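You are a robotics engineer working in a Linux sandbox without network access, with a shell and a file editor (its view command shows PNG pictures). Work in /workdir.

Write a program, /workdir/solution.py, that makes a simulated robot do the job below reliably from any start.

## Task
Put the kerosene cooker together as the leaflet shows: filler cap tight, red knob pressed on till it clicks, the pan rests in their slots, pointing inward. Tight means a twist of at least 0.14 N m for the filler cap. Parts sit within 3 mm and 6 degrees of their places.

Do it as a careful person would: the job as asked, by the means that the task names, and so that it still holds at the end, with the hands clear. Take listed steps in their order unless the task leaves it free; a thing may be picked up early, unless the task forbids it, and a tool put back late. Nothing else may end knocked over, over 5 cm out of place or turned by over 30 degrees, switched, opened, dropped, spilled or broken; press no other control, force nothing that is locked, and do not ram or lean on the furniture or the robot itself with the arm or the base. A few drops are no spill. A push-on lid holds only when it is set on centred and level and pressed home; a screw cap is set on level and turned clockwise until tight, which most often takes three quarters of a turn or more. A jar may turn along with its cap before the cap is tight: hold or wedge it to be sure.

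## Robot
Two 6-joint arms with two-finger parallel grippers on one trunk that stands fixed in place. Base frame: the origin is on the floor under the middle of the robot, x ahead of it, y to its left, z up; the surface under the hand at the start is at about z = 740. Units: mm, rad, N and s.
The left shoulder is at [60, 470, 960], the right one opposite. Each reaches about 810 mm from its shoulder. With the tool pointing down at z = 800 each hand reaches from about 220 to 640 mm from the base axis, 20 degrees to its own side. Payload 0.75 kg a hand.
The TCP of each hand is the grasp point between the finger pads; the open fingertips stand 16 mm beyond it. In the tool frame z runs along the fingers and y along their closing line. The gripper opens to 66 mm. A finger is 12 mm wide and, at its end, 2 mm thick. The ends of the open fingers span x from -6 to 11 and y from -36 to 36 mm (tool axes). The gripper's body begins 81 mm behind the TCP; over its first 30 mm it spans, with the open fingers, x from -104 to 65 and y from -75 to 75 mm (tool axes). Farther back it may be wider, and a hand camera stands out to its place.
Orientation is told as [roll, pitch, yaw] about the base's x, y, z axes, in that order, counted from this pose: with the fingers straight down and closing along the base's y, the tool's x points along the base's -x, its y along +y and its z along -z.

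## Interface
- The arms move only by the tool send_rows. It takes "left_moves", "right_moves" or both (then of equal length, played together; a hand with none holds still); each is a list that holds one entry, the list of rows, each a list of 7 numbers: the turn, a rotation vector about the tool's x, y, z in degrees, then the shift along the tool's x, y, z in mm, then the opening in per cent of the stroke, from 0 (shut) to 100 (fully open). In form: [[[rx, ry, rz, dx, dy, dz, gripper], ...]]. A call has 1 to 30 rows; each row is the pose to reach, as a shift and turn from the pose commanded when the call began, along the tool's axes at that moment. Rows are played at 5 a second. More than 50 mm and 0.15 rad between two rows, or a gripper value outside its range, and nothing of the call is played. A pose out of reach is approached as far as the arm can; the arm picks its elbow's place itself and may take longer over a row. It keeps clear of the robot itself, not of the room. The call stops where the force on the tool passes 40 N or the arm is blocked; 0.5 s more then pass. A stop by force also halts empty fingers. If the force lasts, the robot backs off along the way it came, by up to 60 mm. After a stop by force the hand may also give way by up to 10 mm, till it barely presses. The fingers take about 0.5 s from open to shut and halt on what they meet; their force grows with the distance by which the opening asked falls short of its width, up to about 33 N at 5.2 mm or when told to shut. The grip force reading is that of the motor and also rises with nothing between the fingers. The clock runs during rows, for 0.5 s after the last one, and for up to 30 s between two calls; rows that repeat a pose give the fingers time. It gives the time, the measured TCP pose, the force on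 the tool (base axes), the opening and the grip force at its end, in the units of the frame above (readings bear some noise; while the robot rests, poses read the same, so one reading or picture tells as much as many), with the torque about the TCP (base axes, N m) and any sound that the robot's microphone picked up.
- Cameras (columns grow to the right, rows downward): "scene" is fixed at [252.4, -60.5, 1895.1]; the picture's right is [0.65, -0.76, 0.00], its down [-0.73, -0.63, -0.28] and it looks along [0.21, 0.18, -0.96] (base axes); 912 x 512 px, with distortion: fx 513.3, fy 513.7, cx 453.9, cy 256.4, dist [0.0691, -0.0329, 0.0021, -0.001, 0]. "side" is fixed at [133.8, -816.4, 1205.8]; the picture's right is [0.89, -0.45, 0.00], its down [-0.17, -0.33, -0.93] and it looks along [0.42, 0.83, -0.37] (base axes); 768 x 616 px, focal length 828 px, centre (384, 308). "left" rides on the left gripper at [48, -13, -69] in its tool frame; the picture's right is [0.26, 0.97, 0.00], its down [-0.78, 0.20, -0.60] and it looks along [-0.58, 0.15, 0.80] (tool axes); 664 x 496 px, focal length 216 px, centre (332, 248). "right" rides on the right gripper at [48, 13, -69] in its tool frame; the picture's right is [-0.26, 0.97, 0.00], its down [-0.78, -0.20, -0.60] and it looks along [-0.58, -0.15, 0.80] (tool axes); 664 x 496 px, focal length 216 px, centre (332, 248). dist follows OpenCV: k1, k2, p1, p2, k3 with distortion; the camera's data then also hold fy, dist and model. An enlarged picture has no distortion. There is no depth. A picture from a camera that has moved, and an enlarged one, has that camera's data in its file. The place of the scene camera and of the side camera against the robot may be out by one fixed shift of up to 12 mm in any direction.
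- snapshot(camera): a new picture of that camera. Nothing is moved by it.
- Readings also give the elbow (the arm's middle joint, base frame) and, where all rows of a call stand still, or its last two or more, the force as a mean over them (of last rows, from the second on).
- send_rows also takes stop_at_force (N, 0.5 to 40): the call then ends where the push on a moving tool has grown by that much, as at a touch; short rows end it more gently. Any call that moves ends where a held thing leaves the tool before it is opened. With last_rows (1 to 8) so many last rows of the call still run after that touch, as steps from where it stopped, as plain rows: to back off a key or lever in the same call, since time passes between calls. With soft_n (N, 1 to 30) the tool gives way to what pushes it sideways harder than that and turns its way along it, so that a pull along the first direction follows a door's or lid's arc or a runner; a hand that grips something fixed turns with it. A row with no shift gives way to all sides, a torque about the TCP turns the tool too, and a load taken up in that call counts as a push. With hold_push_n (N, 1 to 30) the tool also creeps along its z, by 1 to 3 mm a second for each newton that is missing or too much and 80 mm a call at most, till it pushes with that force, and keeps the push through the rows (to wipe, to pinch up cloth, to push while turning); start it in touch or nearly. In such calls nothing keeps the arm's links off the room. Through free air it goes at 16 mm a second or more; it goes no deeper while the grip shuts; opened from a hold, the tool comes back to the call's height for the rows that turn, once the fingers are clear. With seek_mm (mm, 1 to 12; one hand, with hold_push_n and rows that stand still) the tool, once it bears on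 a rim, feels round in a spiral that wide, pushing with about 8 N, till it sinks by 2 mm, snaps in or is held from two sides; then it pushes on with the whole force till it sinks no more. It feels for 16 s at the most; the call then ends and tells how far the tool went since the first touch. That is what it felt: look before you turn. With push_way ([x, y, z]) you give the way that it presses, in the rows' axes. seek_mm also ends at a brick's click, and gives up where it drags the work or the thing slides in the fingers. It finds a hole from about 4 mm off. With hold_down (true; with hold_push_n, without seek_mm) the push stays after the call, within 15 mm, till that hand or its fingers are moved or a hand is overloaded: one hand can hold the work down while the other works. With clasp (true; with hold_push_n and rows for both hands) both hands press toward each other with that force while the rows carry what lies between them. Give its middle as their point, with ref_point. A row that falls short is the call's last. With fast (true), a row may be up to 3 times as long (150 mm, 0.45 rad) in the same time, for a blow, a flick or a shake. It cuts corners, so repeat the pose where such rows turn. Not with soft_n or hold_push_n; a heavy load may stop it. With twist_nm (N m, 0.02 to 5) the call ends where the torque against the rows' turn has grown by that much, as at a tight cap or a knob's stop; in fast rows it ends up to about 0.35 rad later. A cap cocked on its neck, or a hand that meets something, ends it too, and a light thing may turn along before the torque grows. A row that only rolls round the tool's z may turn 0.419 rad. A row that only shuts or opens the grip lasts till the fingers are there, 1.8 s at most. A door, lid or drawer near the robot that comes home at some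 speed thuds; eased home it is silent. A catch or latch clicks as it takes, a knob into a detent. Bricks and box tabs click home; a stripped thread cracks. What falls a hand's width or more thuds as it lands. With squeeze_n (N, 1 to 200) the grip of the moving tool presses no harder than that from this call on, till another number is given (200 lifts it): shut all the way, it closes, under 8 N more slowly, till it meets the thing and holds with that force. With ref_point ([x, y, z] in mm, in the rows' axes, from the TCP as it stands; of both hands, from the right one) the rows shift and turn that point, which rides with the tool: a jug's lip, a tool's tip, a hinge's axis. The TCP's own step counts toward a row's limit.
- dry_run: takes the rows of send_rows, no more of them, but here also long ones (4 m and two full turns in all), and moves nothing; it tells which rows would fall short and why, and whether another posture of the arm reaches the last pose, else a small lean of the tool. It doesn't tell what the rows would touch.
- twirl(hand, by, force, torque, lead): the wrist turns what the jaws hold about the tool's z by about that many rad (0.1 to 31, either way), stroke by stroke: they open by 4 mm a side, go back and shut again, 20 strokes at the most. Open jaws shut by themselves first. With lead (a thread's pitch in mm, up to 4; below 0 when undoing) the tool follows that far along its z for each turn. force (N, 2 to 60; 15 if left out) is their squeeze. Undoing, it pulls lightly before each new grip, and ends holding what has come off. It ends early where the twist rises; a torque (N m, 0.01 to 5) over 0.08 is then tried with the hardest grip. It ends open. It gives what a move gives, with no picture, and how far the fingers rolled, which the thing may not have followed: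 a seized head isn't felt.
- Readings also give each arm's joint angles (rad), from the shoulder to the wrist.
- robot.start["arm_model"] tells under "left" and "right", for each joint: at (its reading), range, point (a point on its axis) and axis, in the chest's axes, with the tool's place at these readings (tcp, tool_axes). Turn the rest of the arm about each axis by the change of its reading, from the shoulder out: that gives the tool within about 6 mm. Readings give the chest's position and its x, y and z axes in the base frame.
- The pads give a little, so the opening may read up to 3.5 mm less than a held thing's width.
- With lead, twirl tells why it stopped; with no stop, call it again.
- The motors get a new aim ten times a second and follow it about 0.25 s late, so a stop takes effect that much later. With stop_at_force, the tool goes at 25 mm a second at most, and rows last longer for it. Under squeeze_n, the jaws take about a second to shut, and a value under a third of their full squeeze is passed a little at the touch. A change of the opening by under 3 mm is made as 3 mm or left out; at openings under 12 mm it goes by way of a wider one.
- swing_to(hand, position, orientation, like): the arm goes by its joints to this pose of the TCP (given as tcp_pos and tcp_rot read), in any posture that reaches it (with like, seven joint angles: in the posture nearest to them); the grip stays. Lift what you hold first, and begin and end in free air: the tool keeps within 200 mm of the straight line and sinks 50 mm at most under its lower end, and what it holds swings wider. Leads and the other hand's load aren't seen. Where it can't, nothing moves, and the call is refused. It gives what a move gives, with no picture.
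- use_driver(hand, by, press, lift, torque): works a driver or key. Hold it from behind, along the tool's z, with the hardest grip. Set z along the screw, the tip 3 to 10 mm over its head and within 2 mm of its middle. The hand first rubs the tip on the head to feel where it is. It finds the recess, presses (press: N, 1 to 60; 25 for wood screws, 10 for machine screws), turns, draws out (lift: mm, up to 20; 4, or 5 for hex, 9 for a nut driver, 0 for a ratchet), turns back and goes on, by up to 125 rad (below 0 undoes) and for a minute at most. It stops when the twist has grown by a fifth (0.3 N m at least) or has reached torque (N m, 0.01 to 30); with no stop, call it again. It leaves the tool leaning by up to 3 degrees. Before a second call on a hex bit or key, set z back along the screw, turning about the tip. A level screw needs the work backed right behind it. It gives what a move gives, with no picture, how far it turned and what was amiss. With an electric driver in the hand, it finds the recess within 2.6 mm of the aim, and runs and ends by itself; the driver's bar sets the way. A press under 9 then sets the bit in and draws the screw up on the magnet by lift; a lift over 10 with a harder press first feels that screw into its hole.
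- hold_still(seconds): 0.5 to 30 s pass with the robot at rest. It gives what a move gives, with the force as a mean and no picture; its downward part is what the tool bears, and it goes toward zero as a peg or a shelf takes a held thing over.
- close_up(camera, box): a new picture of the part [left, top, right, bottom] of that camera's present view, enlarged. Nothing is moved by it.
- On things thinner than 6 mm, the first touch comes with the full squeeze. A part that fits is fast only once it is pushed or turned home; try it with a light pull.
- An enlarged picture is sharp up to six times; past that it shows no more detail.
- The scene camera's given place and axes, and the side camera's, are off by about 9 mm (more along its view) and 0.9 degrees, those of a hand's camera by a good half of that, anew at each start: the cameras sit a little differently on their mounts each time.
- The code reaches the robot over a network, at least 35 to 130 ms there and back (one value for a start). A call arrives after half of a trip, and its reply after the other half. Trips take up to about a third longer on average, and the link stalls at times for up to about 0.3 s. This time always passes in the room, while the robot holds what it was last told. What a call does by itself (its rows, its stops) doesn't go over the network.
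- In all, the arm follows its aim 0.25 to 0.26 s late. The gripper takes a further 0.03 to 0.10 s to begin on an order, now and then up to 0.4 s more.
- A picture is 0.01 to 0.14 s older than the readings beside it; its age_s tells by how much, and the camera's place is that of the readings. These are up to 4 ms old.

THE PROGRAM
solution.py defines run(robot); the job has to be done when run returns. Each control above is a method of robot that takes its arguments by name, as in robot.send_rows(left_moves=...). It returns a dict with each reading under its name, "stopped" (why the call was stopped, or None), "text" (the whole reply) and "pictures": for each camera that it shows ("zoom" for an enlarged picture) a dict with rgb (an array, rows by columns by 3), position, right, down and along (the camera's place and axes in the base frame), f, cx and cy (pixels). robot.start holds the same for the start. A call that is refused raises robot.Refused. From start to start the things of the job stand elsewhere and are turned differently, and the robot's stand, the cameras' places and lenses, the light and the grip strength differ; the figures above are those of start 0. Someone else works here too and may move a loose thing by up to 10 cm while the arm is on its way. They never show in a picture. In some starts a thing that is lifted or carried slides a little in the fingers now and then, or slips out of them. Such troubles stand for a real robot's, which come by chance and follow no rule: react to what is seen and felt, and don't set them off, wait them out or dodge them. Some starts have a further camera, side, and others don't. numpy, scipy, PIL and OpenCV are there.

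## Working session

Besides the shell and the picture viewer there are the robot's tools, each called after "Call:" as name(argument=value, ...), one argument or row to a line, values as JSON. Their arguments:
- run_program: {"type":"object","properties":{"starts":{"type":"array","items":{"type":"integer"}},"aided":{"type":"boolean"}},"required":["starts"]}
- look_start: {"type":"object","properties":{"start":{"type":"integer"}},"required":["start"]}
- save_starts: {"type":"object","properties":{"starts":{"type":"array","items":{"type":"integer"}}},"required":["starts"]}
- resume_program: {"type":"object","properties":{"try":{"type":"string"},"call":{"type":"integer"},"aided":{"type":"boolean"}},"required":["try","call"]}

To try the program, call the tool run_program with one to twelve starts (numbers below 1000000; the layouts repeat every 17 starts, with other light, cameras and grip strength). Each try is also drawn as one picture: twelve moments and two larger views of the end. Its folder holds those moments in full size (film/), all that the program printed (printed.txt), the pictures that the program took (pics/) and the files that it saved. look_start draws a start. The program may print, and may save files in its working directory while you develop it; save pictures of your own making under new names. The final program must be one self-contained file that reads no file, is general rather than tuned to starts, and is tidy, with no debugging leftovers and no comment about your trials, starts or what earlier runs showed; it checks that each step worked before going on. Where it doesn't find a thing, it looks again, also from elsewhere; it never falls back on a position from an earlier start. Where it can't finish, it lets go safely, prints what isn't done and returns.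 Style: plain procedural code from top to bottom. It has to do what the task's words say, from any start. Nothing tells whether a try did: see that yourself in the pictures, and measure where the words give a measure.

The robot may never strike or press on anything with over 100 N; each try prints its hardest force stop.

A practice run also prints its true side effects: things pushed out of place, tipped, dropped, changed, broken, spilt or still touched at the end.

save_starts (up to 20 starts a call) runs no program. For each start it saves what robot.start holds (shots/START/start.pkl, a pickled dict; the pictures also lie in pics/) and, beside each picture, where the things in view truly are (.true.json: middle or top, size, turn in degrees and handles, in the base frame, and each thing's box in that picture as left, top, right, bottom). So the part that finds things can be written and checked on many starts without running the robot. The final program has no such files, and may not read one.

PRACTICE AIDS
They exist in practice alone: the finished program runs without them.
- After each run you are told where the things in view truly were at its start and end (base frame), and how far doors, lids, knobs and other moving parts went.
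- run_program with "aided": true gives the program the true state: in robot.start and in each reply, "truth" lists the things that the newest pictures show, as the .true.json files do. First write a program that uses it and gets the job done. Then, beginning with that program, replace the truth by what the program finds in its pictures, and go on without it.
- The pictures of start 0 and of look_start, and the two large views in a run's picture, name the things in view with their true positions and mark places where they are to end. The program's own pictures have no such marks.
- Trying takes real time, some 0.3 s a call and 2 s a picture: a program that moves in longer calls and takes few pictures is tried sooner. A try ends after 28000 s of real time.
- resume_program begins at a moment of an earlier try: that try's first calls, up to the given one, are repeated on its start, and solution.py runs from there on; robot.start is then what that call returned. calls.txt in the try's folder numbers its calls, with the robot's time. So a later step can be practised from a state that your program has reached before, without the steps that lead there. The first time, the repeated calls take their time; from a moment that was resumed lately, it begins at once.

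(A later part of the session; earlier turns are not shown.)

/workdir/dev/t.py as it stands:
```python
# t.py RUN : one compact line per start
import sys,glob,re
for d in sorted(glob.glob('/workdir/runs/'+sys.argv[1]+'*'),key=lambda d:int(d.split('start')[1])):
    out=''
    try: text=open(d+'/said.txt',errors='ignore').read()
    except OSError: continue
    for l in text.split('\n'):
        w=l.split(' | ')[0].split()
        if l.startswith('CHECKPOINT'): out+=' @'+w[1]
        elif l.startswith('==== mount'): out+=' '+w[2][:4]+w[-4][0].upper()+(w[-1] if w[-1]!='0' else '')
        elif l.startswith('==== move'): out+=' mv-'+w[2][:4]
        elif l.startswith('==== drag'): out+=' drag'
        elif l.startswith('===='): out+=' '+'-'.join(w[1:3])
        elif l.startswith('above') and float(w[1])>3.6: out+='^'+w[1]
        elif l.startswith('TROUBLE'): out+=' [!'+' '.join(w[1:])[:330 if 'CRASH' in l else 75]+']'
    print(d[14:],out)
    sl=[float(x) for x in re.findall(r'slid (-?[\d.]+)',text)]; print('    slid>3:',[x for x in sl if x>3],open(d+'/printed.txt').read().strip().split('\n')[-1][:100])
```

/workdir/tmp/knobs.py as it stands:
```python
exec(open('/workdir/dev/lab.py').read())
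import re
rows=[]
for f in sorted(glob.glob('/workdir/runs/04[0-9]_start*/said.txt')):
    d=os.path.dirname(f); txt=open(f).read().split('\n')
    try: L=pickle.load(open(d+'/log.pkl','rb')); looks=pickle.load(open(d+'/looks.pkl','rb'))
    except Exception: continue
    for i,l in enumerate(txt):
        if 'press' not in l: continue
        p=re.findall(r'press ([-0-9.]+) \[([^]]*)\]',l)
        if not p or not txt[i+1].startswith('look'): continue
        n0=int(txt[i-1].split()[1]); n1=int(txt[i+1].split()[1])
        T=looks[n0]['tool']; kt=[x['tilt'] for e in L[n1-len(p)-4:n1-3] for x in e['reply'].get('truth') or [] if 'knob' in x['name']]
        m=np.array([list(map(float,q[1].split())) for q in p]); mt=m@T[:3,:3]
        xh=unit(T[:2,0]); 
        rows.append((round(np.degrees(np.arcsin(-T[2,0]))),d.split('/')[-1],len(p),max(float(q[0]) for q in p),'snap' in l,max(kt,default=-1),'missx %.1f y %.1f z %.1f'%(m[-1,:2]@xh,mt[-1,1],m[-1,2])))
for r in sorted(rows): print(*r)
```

```bash
cd /workdir && python3 dev/t.py 048 2>&1 | cut -c1-260; cat dev/final.sh; python3 tmp/knobs.py | grep 048
```

```text
048_start144  @0 @30 drag @57 capR @190 knobR @253 narrR @295 spreR @338 wideR32 @380 drumR @435 drag @469 mv-rest drag @543 drag @572 ringL @622 restL @670 restL @709 restL24 [!734 the left hand does not come to its place] @734 @755 mv-rest @792 mv-rest @824 
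    slid>3: [] Setback with the rest 3: the left hand does not come to its place.
048_start152  @0 @35 mv-cap mv-rest drag @143 capR @279 knobR8 [!283 the knob is not where it was] @283 @293 knobR8 @354 narrR16 @400 spreR @431 wideR8 @475 drumR @530 drag @562 @562 drag @581 drag @604 mv-rest drag @671 @671 mv-rest drag @726 ringL @771 restL
    slid>3: [] Setback with the knob: the knob is not where it was.
048_start155  @0 @35 drag @57 capR @183 knobR16 @238 narrR16 @287 spreR24 @323 wideR24 [!326 the wide sleeve is not where it was] @326 @340 wideR24 @397 drumR24 @457 drag @480 drag @509 mv-rest mv-rest drag @635 ringL @680 restL @724 restL @772 restL
    slid>3: [] Setback with the wide sleeve: the wide sleeve is not where it was.
048_start156  @0 @37 drag @66 mv-cap @102 capR @228 knobR32 @279 narrR @320 spreR @355 wideR8 @396 drumR @454 drag @487 mv-rest drag @545 ringL^3.8 @602 restL @648 restL @696 restL16
    slid>3: [] 
048_start157  @0 @29 mv-wide drag @90 capR @220 knobR @270 narrR8 @321 spreR8 @357 wideR16 @405 drumR @463 drag @496 ringL @541 restL @594 restL @644 restL24
    slid>3: [] 
048_start158  @0 @23 drag @47 drag @71 capR @200 knobR @253 narrR8 @297 spreR16 @332 wideR24 @379 drumR24 @437 mv-rest drag @506 ringL @552 restL @599 restL @633 mv-rest @675 restL24
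    slid>3: [] 
048_start159  @0 @27 drag @55 capR @176 knobR8 @231 narrR48 @275 spreR8 @319 wideR @365 drumR @412 drag @432 mv-rest mv-rest drag @540 ringL @584 restL @628 restL @670 restL32
    slid>3: [] 
048_start160  @0 @28 capR @153 knobR @203 narrR48 @248 spreR16 @288 wideR24 @331 drumR24 @392 mv-rest mv-rest drag @502 ringL @542 restL @581 restL @631 restL16
    slid>3: [] 
048_start161  @0 @31 drag @58 capR @189 knobR @244 narrR @284 spreR @328 wideR32 @383 drumR @440 drag @462 mv-rest drag @543 ringL @596 restL @641 restL @687 restL24
    slid>3: [] 
048_start162  @0 @25 mv-rest drag @92 drag @122 capR @247 knobR @305 narrR8 @346 spreR8 @385 wideR8 @433 drumR @493 drag @538 ringL^4.1 @586 restL @627 restR24 @673 mv-rest @711 restL16
    slid>3: [] 
048_start163  @0 @32 mv-narr drag @98 capR @219 knobR @273 narrR @320 spreR @352 wideR24 @397 drumR @442 drag @474 drag @495 drag @513 mv-rest drag @600 ringL^4.0 @653 restL @697 restL @744 restL
    slid>3: [] 
048_start164  @0 @30 capR @175 knobR @227 narrR24 @269 spreR24 @316 wideR32 @369 drumR32 @436 drag @467 @467 ringL @518 restL @563 @572 mv-rest @605 restL16 @651 restL16
    slid>3: [] 
#!/bin/bash
# tidy build
cd /workdir; python3 - <<'PY'
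import glob,re
s='\n\n\n'.join(open(f).read().strip('\n') for f in sorted(glob.glob('src/[a-y]_*.py')))+'\n'
s=''.join(l for l in s.splitlines(True) if '# DEBUG' not in l)
assert not re.search(r'\b(say|remember|checkpoint|VERB|RESUME|Logged|debug_stop|tr)\b\(?',s.replace('says','')), re.findall(r'.*\b(?:say|remember|checkpoint|VERB|RESUME|Logged|debug_stop|tr)\b.*',s)
open('final.py','w').write(s); compile(s,'final.py','exec'); print(len(s.splitlines()),'lines, longest',max(map(len,s.splitlines())))
PY
-8 048_start159 5 16.6 True 4 missx -0.2 y 0.8 z 0.0
-7 048_start152 4 15.9 True 0 missx -0.7 y -0.2 z 1.3
-4 048_start144 5 15.7 True 1 missx -0.7 y -0.2 z 0.2
-2 048_start162 5 17.0 True 1 missx -1.6 y 0.2 z 1.9
0 048_start157 5 16.9 True 3 missx -0.5 y -0.5 z 0.1
0 048_start161 6 16.8 True 1 missx -0.5 y -0.1 z 0.7
1 048_start158 6 17.4 True 1 missx 0.3 y -0.3 z -0.9
2 048_start160 5 14.9 True 2 missx -0.3 y 0.2 z -0.4
2 048_start164 5 15.4 True 1 missx 0.0 y 0.4 z -1.1
3 048_start163 4 13.1 True 1 missx -0.0 y -0.2 z 0.3
14 048_start155 4 14.5 True 2 missx -1.7 y -0.4 z 0.9
33 048_start156 4 12.2 True 1 missx -0.4 y -0.2 z -0.5
```

```bash
cd /workdir && dev/final.sh && cp final.py solution.py && cp final.py final_049.py && rm -rf src_049 && cp -r src src_049 && md5sum solution.py && sed -n 1,120p solution.py && grep -n -i -E "start [0-9]|trial|debug|open\(|pickle|truth" solution.py | head
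```

```text
1830 lines, longest 143
5f1eed6e9263c39af9f8c321b8fafd48  solution.py
"""Assemble the kerosene cooker: filler cap, knob, sleeves, spreader, drum, top ring and pan rests.

Every thing is known by its shape. Fitting those shapes to the scene camera's picture gives a map of the
table; fitting them to a hand camera's picture tells where that hand truly is and how it holds a part.
Lengths are in mm, angles in rad unless a name says degrees, poses are 4 x 4 matrices.
"""
from heapq import heappop, heappush

import cv2
import numpy as np
from numpy.linalg import inv, norm
from scipy.ndimage import gaussian_filter1d
from scipy.spatial import ConvexHull
from scipy.spatial.transform import Rotation

TABLE = 740.0
UP = np.array([0.0, 0.0, 1.0])
HANDS = ("left", "right")
RANDOM = np.random.default_rng(0)


# ---------------------------------------------------------------- poses

def rotation(vector):
    return Rotation.from_rotvec(vector).as_matrix()


def frame(turn=np.eye(3), place=(0, 0, 0)):
    pose = np.eye(4)
    pose[:3, :3], pose[:3, 3] = turn, place
    return pose


def shift(x=0.0, y=0.0, z=0.0):
    return frame(place=(x, y, z))


def spin(angle, axis=UP):
    return frame(rotation(angle * np.asarray(axis, float)))


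def pose_of(step):
    """The pose, or stack of poses, for steps of six numbers: rotation vector, then shift."""
    step = np.asarray(step, float)
    pose = np.zeros(step.shape[:-1] + (4, 4))
    pose[..., :3, :3], pose[..., :3, 3], pose[..., 3, 3] = rotation(step[..., :3]), step[..., 3:], 1
    return pose


def step_of(pose):
    return np.r_[Rotation.from_matrix(pose[:3, :3]).as_rotvec(), pose[:3, 3]]


def moved(pose, points):
    return np.asarray(points, float) @ pose[:3, :3].T + pose[:3, 3]


def carry_of(pose):
    """The matrix that tells a step along this pose's axes as a step along the axes that the pose is told in."""
    carry = np.kron(np.eye(2), pose[:3, :3])
    carry[3:, :3] = np.cross(pose[:3, 3], pose[:3, :3].T).T
    return carry


def unit(vectors):
    return vectors / (norm(vectors, axis=-1, keepdims=True) + 1e-12)


def heading(pose):
    return np.arctan2(pose[1, 0], pose[0, 0])


def lean(pose):
    return np.arccos(np.clip(pose[2, 2], -1, 1))


def wrapped(angle, period=2 * np.pi):
    return (angle + period / 2) % period - period / 2


def on_table(x, y, yaw=0.0):
    return shift(x, y, TABLE) @ spin(yaw)


def spread(degrees, mm):
    """A covariance for steps, from the standard deviations of turn and shift (one or three each)."""
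    return np.diag(np.r_[np.radians(degrees) * np.ones(3), np.asarray(mm) * np.ones(3)] ** 2 + 1e-10)


# ---------------------------------------------------------------- shapes

WHITE, GREEN, BRASS, RED = (1, 1, 1), (0.32, 0.53, 0.43), (0.66, 0.51, 0.25), (0.85, 0.3, 0.28)
GREY, DULL, BLACK, SHADOW = (0.52, 0.51, 0.5), (0.35, 0.35, 0.35), (0.25, 0.25, 0.25), (0.15, 0.15, 0.15)
PINK, MAROON, BRONZE, UNKNOWN = (0.95, 0.75, 0.72), (0.45, 0.13, 0.12), (0.45, 0.32, 0.12), (np.nan, np.nan, np.nan)


def tint_of(colours):
    """Log colours, in which hue counts twice as much as brightness."""
    logs = np.log(colours + 0.1)
    return 2 * logs - logs.mean(-1, keepdims=True)


def shaded(colour, facing_up):
    return tint_of(np.multiply.outer(0.86 + 0.14 * np.asarray(facing_up), colour))


def lathe(profile, colours, at=(0, 0), smooth=()):
    """A round solid from (radius, height) points, anticlockwise; the rims listed in smooth show only as outlines."""
    profile, bands, tints, points, tangents = np.array(profile, float), [], [], [], []
    for i, ((r0, z0), (r1, z1)) in enumerate(zip(profile, profile[1:])):
        bands.append([*at, r0, z0, r1, z1 + 0.01 * (z0 == z1)])
        colour = colours[i] if isinstance(colours, list) else colours
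        tints.append(shaded(colour, (r0 - r1) / np.hypot(r1 - r0, z1 - z0)))
        if r0 > 0:
            a = np.arange(0, 2 * np.pi, 1 / r0)
            points.append(np.c_[at[0] + r0 * np.cos(a), at[1] + r0 * np.sin(a), z0 + 0 * a])
            tangents.append(np.c_[-np.sin(a), np.cos(a), 0 * a, 0 * a + (i not in smooth)])
    return {"bands": bands, "band tints": tints, "points": points, "tangents": tangents}
```

Call:
run_program(
  starts=[213,214,215,216,217,218,219,220,221,222,223,224],
)

```text
start 213: the program ran to its end; ended at 955 s after 754 calls; force stops 0; side effects: none; picture: runs/049_start213/film.png
truly, at the start (base frame, mm): kerosene cooker tank middle [498.0, 18.0, 829.0], turned 180.0 degrees; narrow flame sleeve middle [451.0, -384.0, 777.0], turned 65.0 degrees; flame spreader middle [283.0, -325.0, 752.0], turned 25.0 degrees; wide flame sleeve middle [552.0, -369.0, 775.0], turned -12.0 degrees; heat drum middle [441.0, -233.0, 780.0], turned -52.0 degrees; cooker top ring middle [487.0, 333.0, 749.0], turned -120.0 degrees; pan rest middle [281.0, 302.0, 757.0], turned -23.0 degrees; pan rest middle [318.0, -92.0, 757.0], turned -82.0 degrees; pan rest middle [283.0, 183.0, 757.0], turned 155.0 degrees; filler cap middle [341.0, -232.0, 749.0], turned -176.0 degrees; wick lever knob middle [374.0, -365.0, 751.0], turned -138.0 degrees
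truly, at the end (base frame, mm): kerosene cooker tank middle [321.0, -10.0, 828.0], turned -146.0 degrees; narrow flame sleeve middle [334.0, -1.0, 856.0], turned 86.0 degrees; flame spreader middle [334.0, -1.0, 899.0], turned -105.0 degrees; wide flame sleeve middle [333.0, -1.0, 854.0], turned 23.0 degrees; heat drum middle [333.0, -2.0, 859.0], turned -123.0 degrees; cooker top ring middle [333.0, -2.0, 914.0], turned -145.0 degrees; pan rest middle [299.0, 48.0, 926.0], turned 125.0 degrees; pan rest middle [308.0, -55.0, 926.0], turned -116.0 degrees; pan rest middle [391.0, 3.0, 926.0], turned 4.0 degrees; filler cap middle [284.0, 71.0, 821.0], turned -141.0 degrees; wick lever knob middle [221.0, -77.0, 813.0], turned -105.0 degrees

start 214: the program ran to its end; ended at 950 s after 775 calls; force stops 0; side effects: none; picture: runs/049_start214/film.png
truly, at the start (base frame, mm): kerosene cooker tank middle [549.0, -51.0, 829.0], turned 6.0 degrees; narrow flame sleeve middle [363.0, -176.0, 777.0], turned -68.0 degrees; flame spreader middle [320.0, -256.0, 752.0], turned 38.0 degrees; wide flame sleeve middle [671.0, -297.0, 775.0], turned 20.0 degrees; heat drum middle [548.0, -284.0, 780.0], turned 59.0 degrees; cooker top ring middle [586.0, 287.0, 749.0], turned -86.0 degrees; pan rest middle [386.0, 299.0, 757.0], turned -55.0 degrees; pan rest middle [306.0, 179.0, 757.0], turned -129.0 degrees; pan rest middle [364.0, 369.0, 757.0], turned 155.0 degrees; filler cap middle [448.0, -298.0, 749.0], turned 8.0 degrees; wick lever knob middle [346.0, -394.0, 751.0], turned 7.0 degrees
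truly, at the end (base frame, mm): kerosene cooker tank middle [344.0, 52.0, 828.0], turned -118.0 degrees; narrow flame sleeve middle [350.0, 65.0, 856.0], turned -170.0 degrees; flame spreader middle [349.0, 65.0, 899.0], turned 9.0 degrees; wide flame sleeve middle [350.0, 65.0, 854.0], turned 8.0 degrees; heat drum middle [350.0, 64.0, 859.0], turned -57.0 degrees; cooker top ring middle [351.0, 64.0, 914.0], turned -118.0 degrees; pan rest middle [401.0, 95.0, 926.0], turned 33.0 degrees; pan rest middle [353.0, 4.0, 926.0], turned -88.0 degrees; pan rest middle [298.0, 92.0, 926.0], turned 152.0 degrees; filler cap middle [273.0, 106.0, 821.0], turned 59.0 degrees; wick lever knob middle [287.0, -54.0, 813.0], turned 55.0 degrees
Setback with the cap: the cap left the fingers.

start 215: the program ran to its end; ended at 910 s after 750 calls; force stops 0; side effects: none; picture: runs/049_start215/film.png
truly, at the start (base frame, mm): kerosene cooker tank middle [437.0, -16.0, 829.0], turned -90.0 degrees; narrow flame sleeve middle [555.0, -491.0, 777.0], turned -27.0 degrees; flame spreader middle [361.0, -246.0, 752.0], turned 126.0 degrees; wide flame sleeve middle [452.0, -308.0, 775.0], turned -176.0 degrees; heat drum middle [669.0, -270.0, 780.0], turned 174.0 degrees; cooker top ring middle [565.0, 311.0, 749.0], turned 70.0 degrees; pan rest middle [404.0, 273.0, 757.0], turned -57.0 degrees; pan rest middle [617.0, -16.0, 757.0], turned 50.0 degrees; pan rest middle [319.0, 250.0, 757.0], turned 15.0 degrees; filler cap middle [579.0, -338.0, 749.0], turned -170.0 degrees; wick lever knob middle [522.0, -274.0, 751.0], turned -99.0 degrees
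truly, at the end (base frame, mm): kerosene cooker tank middle [379.0, 38.0, 828.0], turned -106.0 degrees; narrow flame sleeve middle [383.0, 51.0, 856.0], turned 1.0 degrees; flame spreader middle [383.0, 51.0, 899.0], turned 155.0 degrees; wide flame sleeve middle [383.0, 51.0, 854.0], turned -176.0 degrees; heat drum middle [383.0, 51.0, 859.0], turned 173.0 degrees; cooker top ring middle [383.0, 51.0, 914.0], turned 15.0 degrees; pan rest middle [397.0, -5.0, 926.0], turned -75.0 degrees; pan rest middle [426.0, 93.0, 926.0], turned 45.0 degrees; pan rest middle [327.0, 66.0, 926.0], turned 165.0 degrees; filler cap middle [298.0, 76.0, 821.0], turned -113.0 degrees; wick lever knob middle [345.0, -78.0, 813.0], turned -55.0 degrees
Setback with the cap: the tank is not where it was.

start 216: the program ran to its end; ended at 898 s after 731 calls; force stops 0; side effects: none; picture: runs/049_start216/film.png
truly, at the start (base frame, mm): kerosene cooker tank middle [477.0, 12.0, 829.0], turned -99.0 degrees; narrow flame sleeve middle [386.0, -427.0, 777.0], turned 152.0 degrees; flame spreader middle [333.0, -342.0, 752.0], turned 50.0 degrees; wide flame sleeve middle [392.0, -255.0, 775.0], turned 118.0 degrees; heat drum middle [589.0, -283.0, 780.0], turned -60.0 degrees; cooker top ring middle [584.0, 312.0, 749.0], turned -85.0 degrees; pan rest middle [342.0, 219.0, 757.0], turned 76.0 degrees; pan rest middle [310.0, -11.0, 757.0], turned 105.0 degrees; pan rest middle [406.0, 420.0, 757.0], turned 104.0 degrees; filler cap middle [476.0, -319.0, 749.0], turned 70.0 degrees; wick lever knob middle [651.0, -392.0, 751.0], turned 156.0 degrees
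truly, at the end (base frame, mm): kerosene cooker tank middle [391.0, 45.0, 828.0], turned -68.0 degrees; narrow flame sleeve middle [386.0, 58.0, 856.0], turned -95.0 degrees; flame spreader middle [385.0, 58.0, 899.0], turned -18.0 degrees; wide flame sleeve middle [386.0, 58.0, 854.0], turned 95.0 degrees; heat drum middle [386.0, 58.0, 859.0], turned -9.0 degrees; cooker top ring middle [387.0, 57.0, 914.0], turned -68.0 degrees; pan rest middle [432.0, 21.0, 926.0], turned -39.0 degrees; pan rest middle [331.0, 36.0, 926.0], turned -158.0 degrees; pan rest middle [396.0, 116.0, 926.0], turned 82.0 degrees; filler cap middle [304.0, 26.0, 821.0], turned -175.0 degrees; wick lever knob middle [435.0, -68.0, 813.0], turned -166.0 degrees

start 217: the program ran to its end; ended at 1208 s after 1003 calls; force stops 0; side effects: none; picture: runs/049_start217/film.png
truly, at the start (base frame, mm): kerosene cooker tank middle [420.0, 163.0, 829.0], turned 79.0 degrees; narrow flame sleeve middle [368.0, -84.0, 777.0], turned -107.0 degrees; flame spreader middle [657.0, -241.0, 752.0], turned 122.0 degrees; wide flame sleeve middle [451.0, -77.0, 775.0], turned 102.0 degrees; heat drum middle [590.0, -115.0, 780.0], turned -35.0 degrees; cooker top ring middle [560.0, 487.0, 749.0], turned 88.0 degrees; pan rest middle [634.0, 147.0, 757.0], turned 88.0 degrees; pan rest middle [606.0, 343.0, 757.0], turned -127.0 degrees; pan rest middle [312.0, 421.0, 757.0], turned -166.0 degrees; filler cap middle [345.0, -198.0, 749.0], turned 136.0 degrees; wick lever knob middle [417.0, -162.0, 751.0], turned -47.0 degrees
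truly, at the end (base frame, mm): kerosene cooker tank middle [339.0, 93.0, 828.0], turned 112.0 degrees; narrow flame sleeve middle [345.0, 79.0, 856.0], turned 112.0 degrees; flame spreader middle [345.0, 78.0, 899.0], turned 54.0 degrees; wide flame sleeve middle [344.0, 79.0, 854.0], turned 79.0 degrees; heat drum middle [344.0, 79.0, 859.0], turned -148.0 degrees; cooker top ring middle [345.0, 78.0, 914.0], turned -7.0 degrees; pan rest middle [338.0, 20.0, 926.0], turned -96.0 degrees; pan rest middle [399.0, 101.0, 926.0], turned 24.0 degrees; pan rest middle [298.0, 113.0, 926.0], turned 143.0 degrees; filler cap middle [426.0, 112.0, 821.0], turned 24.0 degrees; wick lever knob middle [294.0, 205.0, 813.0], turned 64.0 degrees

start 218: the program ran to its end; ended at 819 s after 498 calls; force stops 0; side effects: none; picture: runs/049_start218/film.png
truly, at the start (base frame, mm): kerosene cooker tank middle [422.0, -26.0, 829.0], turned -180.0 degrees; narrow flame sleeve middle [273.0, -341.0, 777.0], turned 112.0 degrees; flame spreader middle [471.0, -209.0, 752.0], turned -64.0 degrees; wide flame sleeve middle [387.0, -489.0, 775.0], turned -79.0 degrees; heat drum middle [524.0, -352.0, 780.0], turned 70.0 degrees; cooker top ring middle [490.0, 227.0, 749.0], turned 92.0 degrees; pan rest middle [306.0, 378.0, 757.0], turned 77.0 degrees; pan rest middle [255.0, 205.0, 757.0], turned 8.0 degrees; pan rest middle [337.0, 241.0, 757.0], turned -128.0 degrees; filler cap middle [373.0, -349.0, 749.0], turned -168.0 degrees; wick lever knob middle [672.0, -135.0, 751.0], turned -112.0 degrees; cooker leaflet middle [767.0, 274.0, 873.0], turned -92.0 degrees
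truly, at the end (base frame, mm): kerosene cooker tank middle [327.0, -84.0, 829.0], turned -177.0 degrees; narrow flame sleeve middle [273.0, -341.0, 777.0], turned 112.0 degrees; flame spreader middle [471.0, -209.0, 752.0], turned -64.0 degrees; wide flame sleeve middle [416.0, -278.0, 775.0], turned -80.0 degrees; heat drum middle [538.0, -324.0, 780.0], turned 53.0 degrees; cooker top ring middle [490.0, 227.0, 749.0], turned 92.0 degrees; pan rest middle [306.0, 378.0, 757.0], turned 77.0 degrees; pan rest middle [255.0, 205.0, 757.0], turned 8.0 degrees; pan rest middle [337.0, 241.0, 757.0], turned -128.0 degrees; filler cap middle [337.0, 4.0, 821.0], turned 152.0 degrees; wick lever knob middle [498.0, -514.0, 751.0], turned -52.0 degrees
Setback with the knob: the knob cannot be reached.
Setback with the knob: the knob cannot be reached.
Setback with the knob: the knob cannot be reached.
Setback with the knob: the knob cannot be reached.
Setback with the knob: the knob cannot be reached.
Setback with the knob: the knob cannot be reached.
Setback with the knob: the knob cannot be reached.
Setback with the knob: the knob cannot be reached.
Setback with the knob: the knob cannot be reached.
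Setback with the knob: the knob cannot be reached.
Setback with the knob: the knob cannot be reached.
Setback with the knob: the knob cannot be reached.
Setback with the knob: the knob cannot be reached.
Setback with the knob: the knob cannot be reached.
Not done: knob, narrow sleeve, spreader, wide sleeve, drum, ring, rest 1, rest 2, rest 3

start 219: the program ran to its end; ended at 826 s after 723 calls; force stops 0; side effects: none; picture: runs/049_start219/film.png
truly, at the start (base frame, mm): kerosene cooker tank middle [423.0, -32.0, 829.0], turned -88.0 degrees; narrow flame sleeve middle [410.0, -480.0, 777.0], turned -166.0 degrees; flame spreader middle [281.0, -307.0, 752.0], turned -54.0 degrees; wide flame sleeve middle [599.0, -83.0, 775.0], turned -5.0 degrees; heat drum middle [497.0, -309.0, 780.0], turned -62.0 degrees; cooker top ring middle [541.0, 239.0, 749.0], turned -105.0 degrees; pan rest middle [379.0, 190.0, 757.0], turned -148.0 degrees; pan rest middle [261.0, 96.0, 757.0], turned 114.0 degrees; pan rest middle [311.0, 346.0, 757.0], turned 15.0 degrees; filler cap middle [366.0, -289.0, 749.0], turned -179.0 degrees; wick lever knob middle [577.0, -159.0, 751.0], turned -5.0 degrees
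truly, at the end (base frame, mm): kerosene cooker tank middle [347.0, 68.0, 828.0], turned -77.0 degrees; narrow flame sleeve middle [345.0, 82.0, 856.0], turned -108.0 degrees; flame spreader middle [344.0, 81.0, 899.0], turned -146.0 degrees; wide flame sleeve middle [345.0, 82.0, 854.0], turned -8.0 degrees; heat drum middle [345.0, 82.0, 859.0], turned -50.0 degrees; cooker top ring middle [345.0, 81.0, 914.0], turned -76.0 degrees; pan rest middle [362.0, 137.0, 926.0], turned 74.0 degrees; pan rest middle [289.0, 67.0, 926.0], turned -166.0 degrees; pan rest middle [387.0, 37.0, 926.0], turned -46.0 degrees; filler cap middle [258.0, 62.0, 821.0], turned -91.0 degrees; wick lever knob middle [374.0, -50.0, 813.0], turned 38.0 degrees

start 220: the program ran to its end; ended at 1037 s after 829 calls; force stops 0; side effects: none; picture: runs/049_start220/film.png
truly, at the start (base frame, mm): kerosene cooker tank middle [579.0, -34.0, 829.0], turned 7.0 degrees; narrow flame sleeve middle [622.0, -263.0, 777.0], turned -111.0 degrees; flame spreader middle [504.0, -255.0, 752.0], turned -142.0 degrees; wide flame sleeve middle [403.0, -254.0, 775.0], turned -74.0 degrees; heat drum middle [585.0, -467.0, 780.0], turned 106.0 degrees; cooker top ring middle [541.0, 220.0, 749.0], turned -89.0 degrees; pan rest middle [372.0, 81.0, 757.0], turned 40.0 degrees; pan rest middle [539.0, 386.0, 757.0], turned 178.0 degrees; pan rest middle [394.0, 175.0, 757.0], turned 9.0 degrees; filler cap middle [383.0, -76.0, 749.0], turned 54.0 degrees; wick lever knob middle [379.0, -403.0, 751.0], turned -107.0 degrees
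truly, at the end (base frame, mm): kerosene cooker tank middle [382.0, 12.0, 828.0], turned -89.0 degrees; narrow flame sleeve middle [383.0, 26.0, 856.0], turned -172.0 degrees; flame spreader middle [382.0, 27.0, 899.0], turned 38.0 degrees; wide flame sleeve middle [382.0, 26.0, 854.0], turned -161.0 degrees; heat drum middle [382.0, 25.0, 859.0], turned 109.0 degrees; cooker top ring middle [381.0, 27.0, 914.0], turned -88.0 degrees; pan rest middle [409.0, 79.0, 926.0], turned 61.0 degrees; pan rest middle [322.0, 24.0, 926.0], turned -178.0 degrees; pan rest middle [412.0, -23.0, 926.0], turned -58.0 degrees; filler cap middle [294.0, 25.0, 821.0], turned 101.0 degrees; wick lever knob middle [385.0, -108.0, 813.0], turned 61.0 degrees

start 221: the program ran to its end; ended at 1091 s after 917 calls; force stops 0; side effects: none; picture: runs/049_start221/film.png
truly, at the start (base frame, mm): kerosene cooker tank middle [543.0, 134.0, 829.0], turned -13.0 degrees; narrow flame sleeve middle [411.0, -340.0, 777.0], turned -26.0 degrees; flame spreader middle [727.0, -225.0, 752.0], turned -47.0 degrees; wide flame sleeve middle [490.0, -57.0, 775.0], turned -86.0 degrees; heat drum middle [643.0, -96.0, 780.0], turned -105.0 degrees; cooker top ring middle [567.0, 431.0, 749.0], turned 104.0 degrees; pan rest middle [377.0, 454.0, 757.0], turned 131.0 degrees; pan rest middle [330.0, 83.0, 757.0], turned -164.0 degrees; pan rest middle [308.0, 182.0, 757.0], turned -25.0 degrees; filler cap middle [596.0, -240.0, 749.0], turned -21.0 degrees; wick lever knob middle [386.0, -156.0, 751.0], turned -19.0 degrees
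truly, at the end (base frame, mm): kerosene cooker tank middle [372.0, 60.0, 828.0], turned -9.0 degrees; narrow flame sleeve middle [357.0, 62.0, 856.0], turned -109.0 degrees; flame spreader middle [357.0, 61.0, 899.0], turned -87.0 degrees; wide flame sleeve middle [357.0, 62.0, 854.0], turned -141.0 degrees; heat drum middle [357.0, 62.0, 859.0], turned -142.0 degrees; cooker top ring middle [357.0, 61.0, 914.0], turned 111.0 degrees; pan rest middle [348.0, 2.0, 926.0], turned -98.0 degrees; pan rest middle [312.0, 98.0, 926.0], turned 141.0 degrees; pan rest middle [413.0, 83.0, 926.0], turned 22.0 degrees; filler cap middle [344.0, -24.0, 821.0], turned -57.0 degrees; wick lever knob middle [491.0, 41.0, 813.0], turned -163.0 degrees

start 222: the program ran to its end; ended at 922 s after 755 calls; force stops 0; side effects: none; picture: runs/049_start222/film.png
truly, at the start (base frame, mm): kerosene cooker tank middle [419.0, -10.0, 829.0], turned 180.0 degrees; narrow flame sleeve middle [428.0, -298.0, 777.0], turned 51.0 degrees; flame spreader middle [534.0, -333.0, 752.0], turned -63.0 degrees; wide flame sleeve middle [645.0, -157.0, 775.0], turned 174.0 degrees; heat drum middle [689.0, -344.0, 780.0], turned 98.0 degrees; cooker top ring middle [537.0, 225.0, 749.0], turned -89.0 degrees; pan rest middle [349.0, 207.0, 757.0], turned -50.0 degrees; pan rest middle [433.0, 407.0, 757.0], turned -140.0 degrees; pan rest middle [399.0, 295.0, 757.0], turned 121.0 degrees; filler cap middle [489.0, -214.0, 749.0], turned 28.0 degrees; wick lever knob middle [350.0, -221.0, 751.0], turned -79.0 degrees
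truly, at the end (base frame, mm): kerosene cooker tank middle [374.0, 35.0, 828.0], turned 175.0 degrees; narrow flame sleeve middle [389.0, 34.0, 856.0], turned 75.0 degrees; flame spreader middle [389.0, 33.0, 899.0], turned -39.0 degrees; wide flame sleeve middle [389.0, 34.0, 854.0], turned -158.0 degrees; heat drum middle [389.0, 33.0, 859.0], turned 137.0 degrees; cooker top ring middle [390.0, 33.0, 914.0], turned -65.0 degrees; pan rest middle [439.0, -1.0, 926.0], turned -35.0 degrees; pan rest middle [337.0, 8.0, 926.0], turned -155.0 degrees; pan rest middle [395.0, 91.0, 926.0], turned 85.0 degrees; filler cap middle [397.0, 122.0, 821.0], turned -136.0 degrees; wick lever knob middle [254.0, 47.0, 813.0], turned -9.0 degrees
Setback with the wide sleeve: the right arm stopped: stopped in row 4 (right hand): the held thing left the tool; the commanded pose is now the measured one.
Setback with the drum: the drum is not seen in the fingers.

start 223: the program ran to its end; ended at 943 s after 846 calls; force stops 0; side effects: none; picture: runs/049_start223/film.png
truly, at the start (base frame, mm): kerosene cooker tank middle [589.0, -80.0, 829.0], turned -99.0 degrees; narrow flame sleeve middle [358.0, -175.0, 777.0], turned -80.0 degrees; flame spreader middle [534.0, -314.0, 752.0], turned -152.0 degrees; wide flame sleeve middle [589.0, -397.0, 775.0], turned -160.0 degrees; heat drum middle [658.0, -515.0, 780.0], turned -156.0 degrees; cooker top ring middle [588.0, 298.0, 749.0], turned 88.0 degrees; pan rest middle [456.0, 108.0, 757.0], turned 138.0 degrees; pan rest middle [376.0, 206.0, 757.0], turned 101.0 degrees; pan rest middle [435.0, 282.0, 757.0], turned 99.0 degrees; filler cap middle [360.0, -277.0, 749.0], turned 148.0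 degrees; wick lever knob middle [645.0, -298.0, 751.0], turned 44.0 degrees
truly, at the end (base frame, mm): kerosene cooker tank middle [414.0, 40.0, 828.0], turned -138.0 degrees; narrow flame sleeve middle [425.0, 49.0, 856.0], turned -128.0 degrees; flame spreader middle [424.0, 49.0, 899.0], turned -125.0 degrees; wide flame sleeve middle [425.0, 49.0, 854.0], turned -102.0 degrees; heat drum middle [424.0, 49.0, 859.0], turned -158.0 degrees; cooker top ring middle [425.0, 50.0, 914.0], turned 103.0 degrees; pan rest middle [385.0, 92.0, 926.0], turned 133.0 degrees; pan rest middle [408.0, -6.0, 926.0], turned -106.0 degrees; pan rest middle [481.0, 64.0, 926.0], turned 13.0 degrees; filler cap middle [366.0, 115.0, 821.0], turned 177.0 degrees; wick lever knob middle [324.0, -41.0, 813.0], turned 41.0 degrees
Setback with the cap: the right arm stopped: stopped in row 3 (right hand): the held thing left the tool; the commanded pose is now the measured one.

start 224: the program ran to its end; ended at 858 s after 715 calls; force stops 0; side effects: none; picture: runs/049_start224/film.png
truly, at the start (base frame, mm): kerosene cooker tank middle [485.0, -58.0, 829.0], turned -79.0 degrees; narrow flame sleeve middle [354.0, -252.0, 777.0], turned -172.0 degrees; flame spreader middle [371.0, -374.0, 752.0], turned 170.0 degrees; wide flame sleeve middle [475.0, -436.0, 775.0], turned 162.0 degrees; heat drum middle [495.0, -310.0, 780.0], turned 77.0 degrees; cooker top ring middle [595.0, 270.0, 749.0], turned -91.0 degrees; pan rest middle [298.0, 170.0, 757.0], turned -120.0 degrees; pan rest middle [397.0, 246.0, 757.0], turned -91.0 degrees; pan rest middle [469.0, 213.0, 757.0], turned -91.0 degrees; filler cap middle [666.0, -364.0, 749.0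], turned -85.0 degrees; wick lever knob middle [657.0, -172.0, 751.0], turned 86.0 degrees
truly, at the end (base frame, mm): kerosene cooker tank middle [386.0, 12.0, 828.0], turned -66.0 degrees; narrow flame sleeve middle [380.0, 25.0, 856.0], turned -119.0 degrees; flame spreader middle [380.0, 25.0, 899.0], turned -77.0 degrees; wide flame sleeve middle [380.0, 25.0, 854.0], turned 169.0 degrees; heat drum middle [381.0, 25.0, 859.0], turned 41.0 degrees; cooker top ring middle [380.0, 26.0, 914.0], turned -65.0 degrees; pan rest middle [386.0, 84.0, 926.0], turned 84.0 degrees; pan rest middle [428.0, -9.0, 926.0], turned -36.0 degrees; pan rest middle [327.0, 1.0, 926.0], turned -155.0 degrees; filler cap middle [299.0, -10.0, 821.0], turned 13.0 degrees; wick lever knob middle [434.0, -98.0, 813.0], turned 136.0 degrees
Setback with the knob: the knob is not where it was.
```

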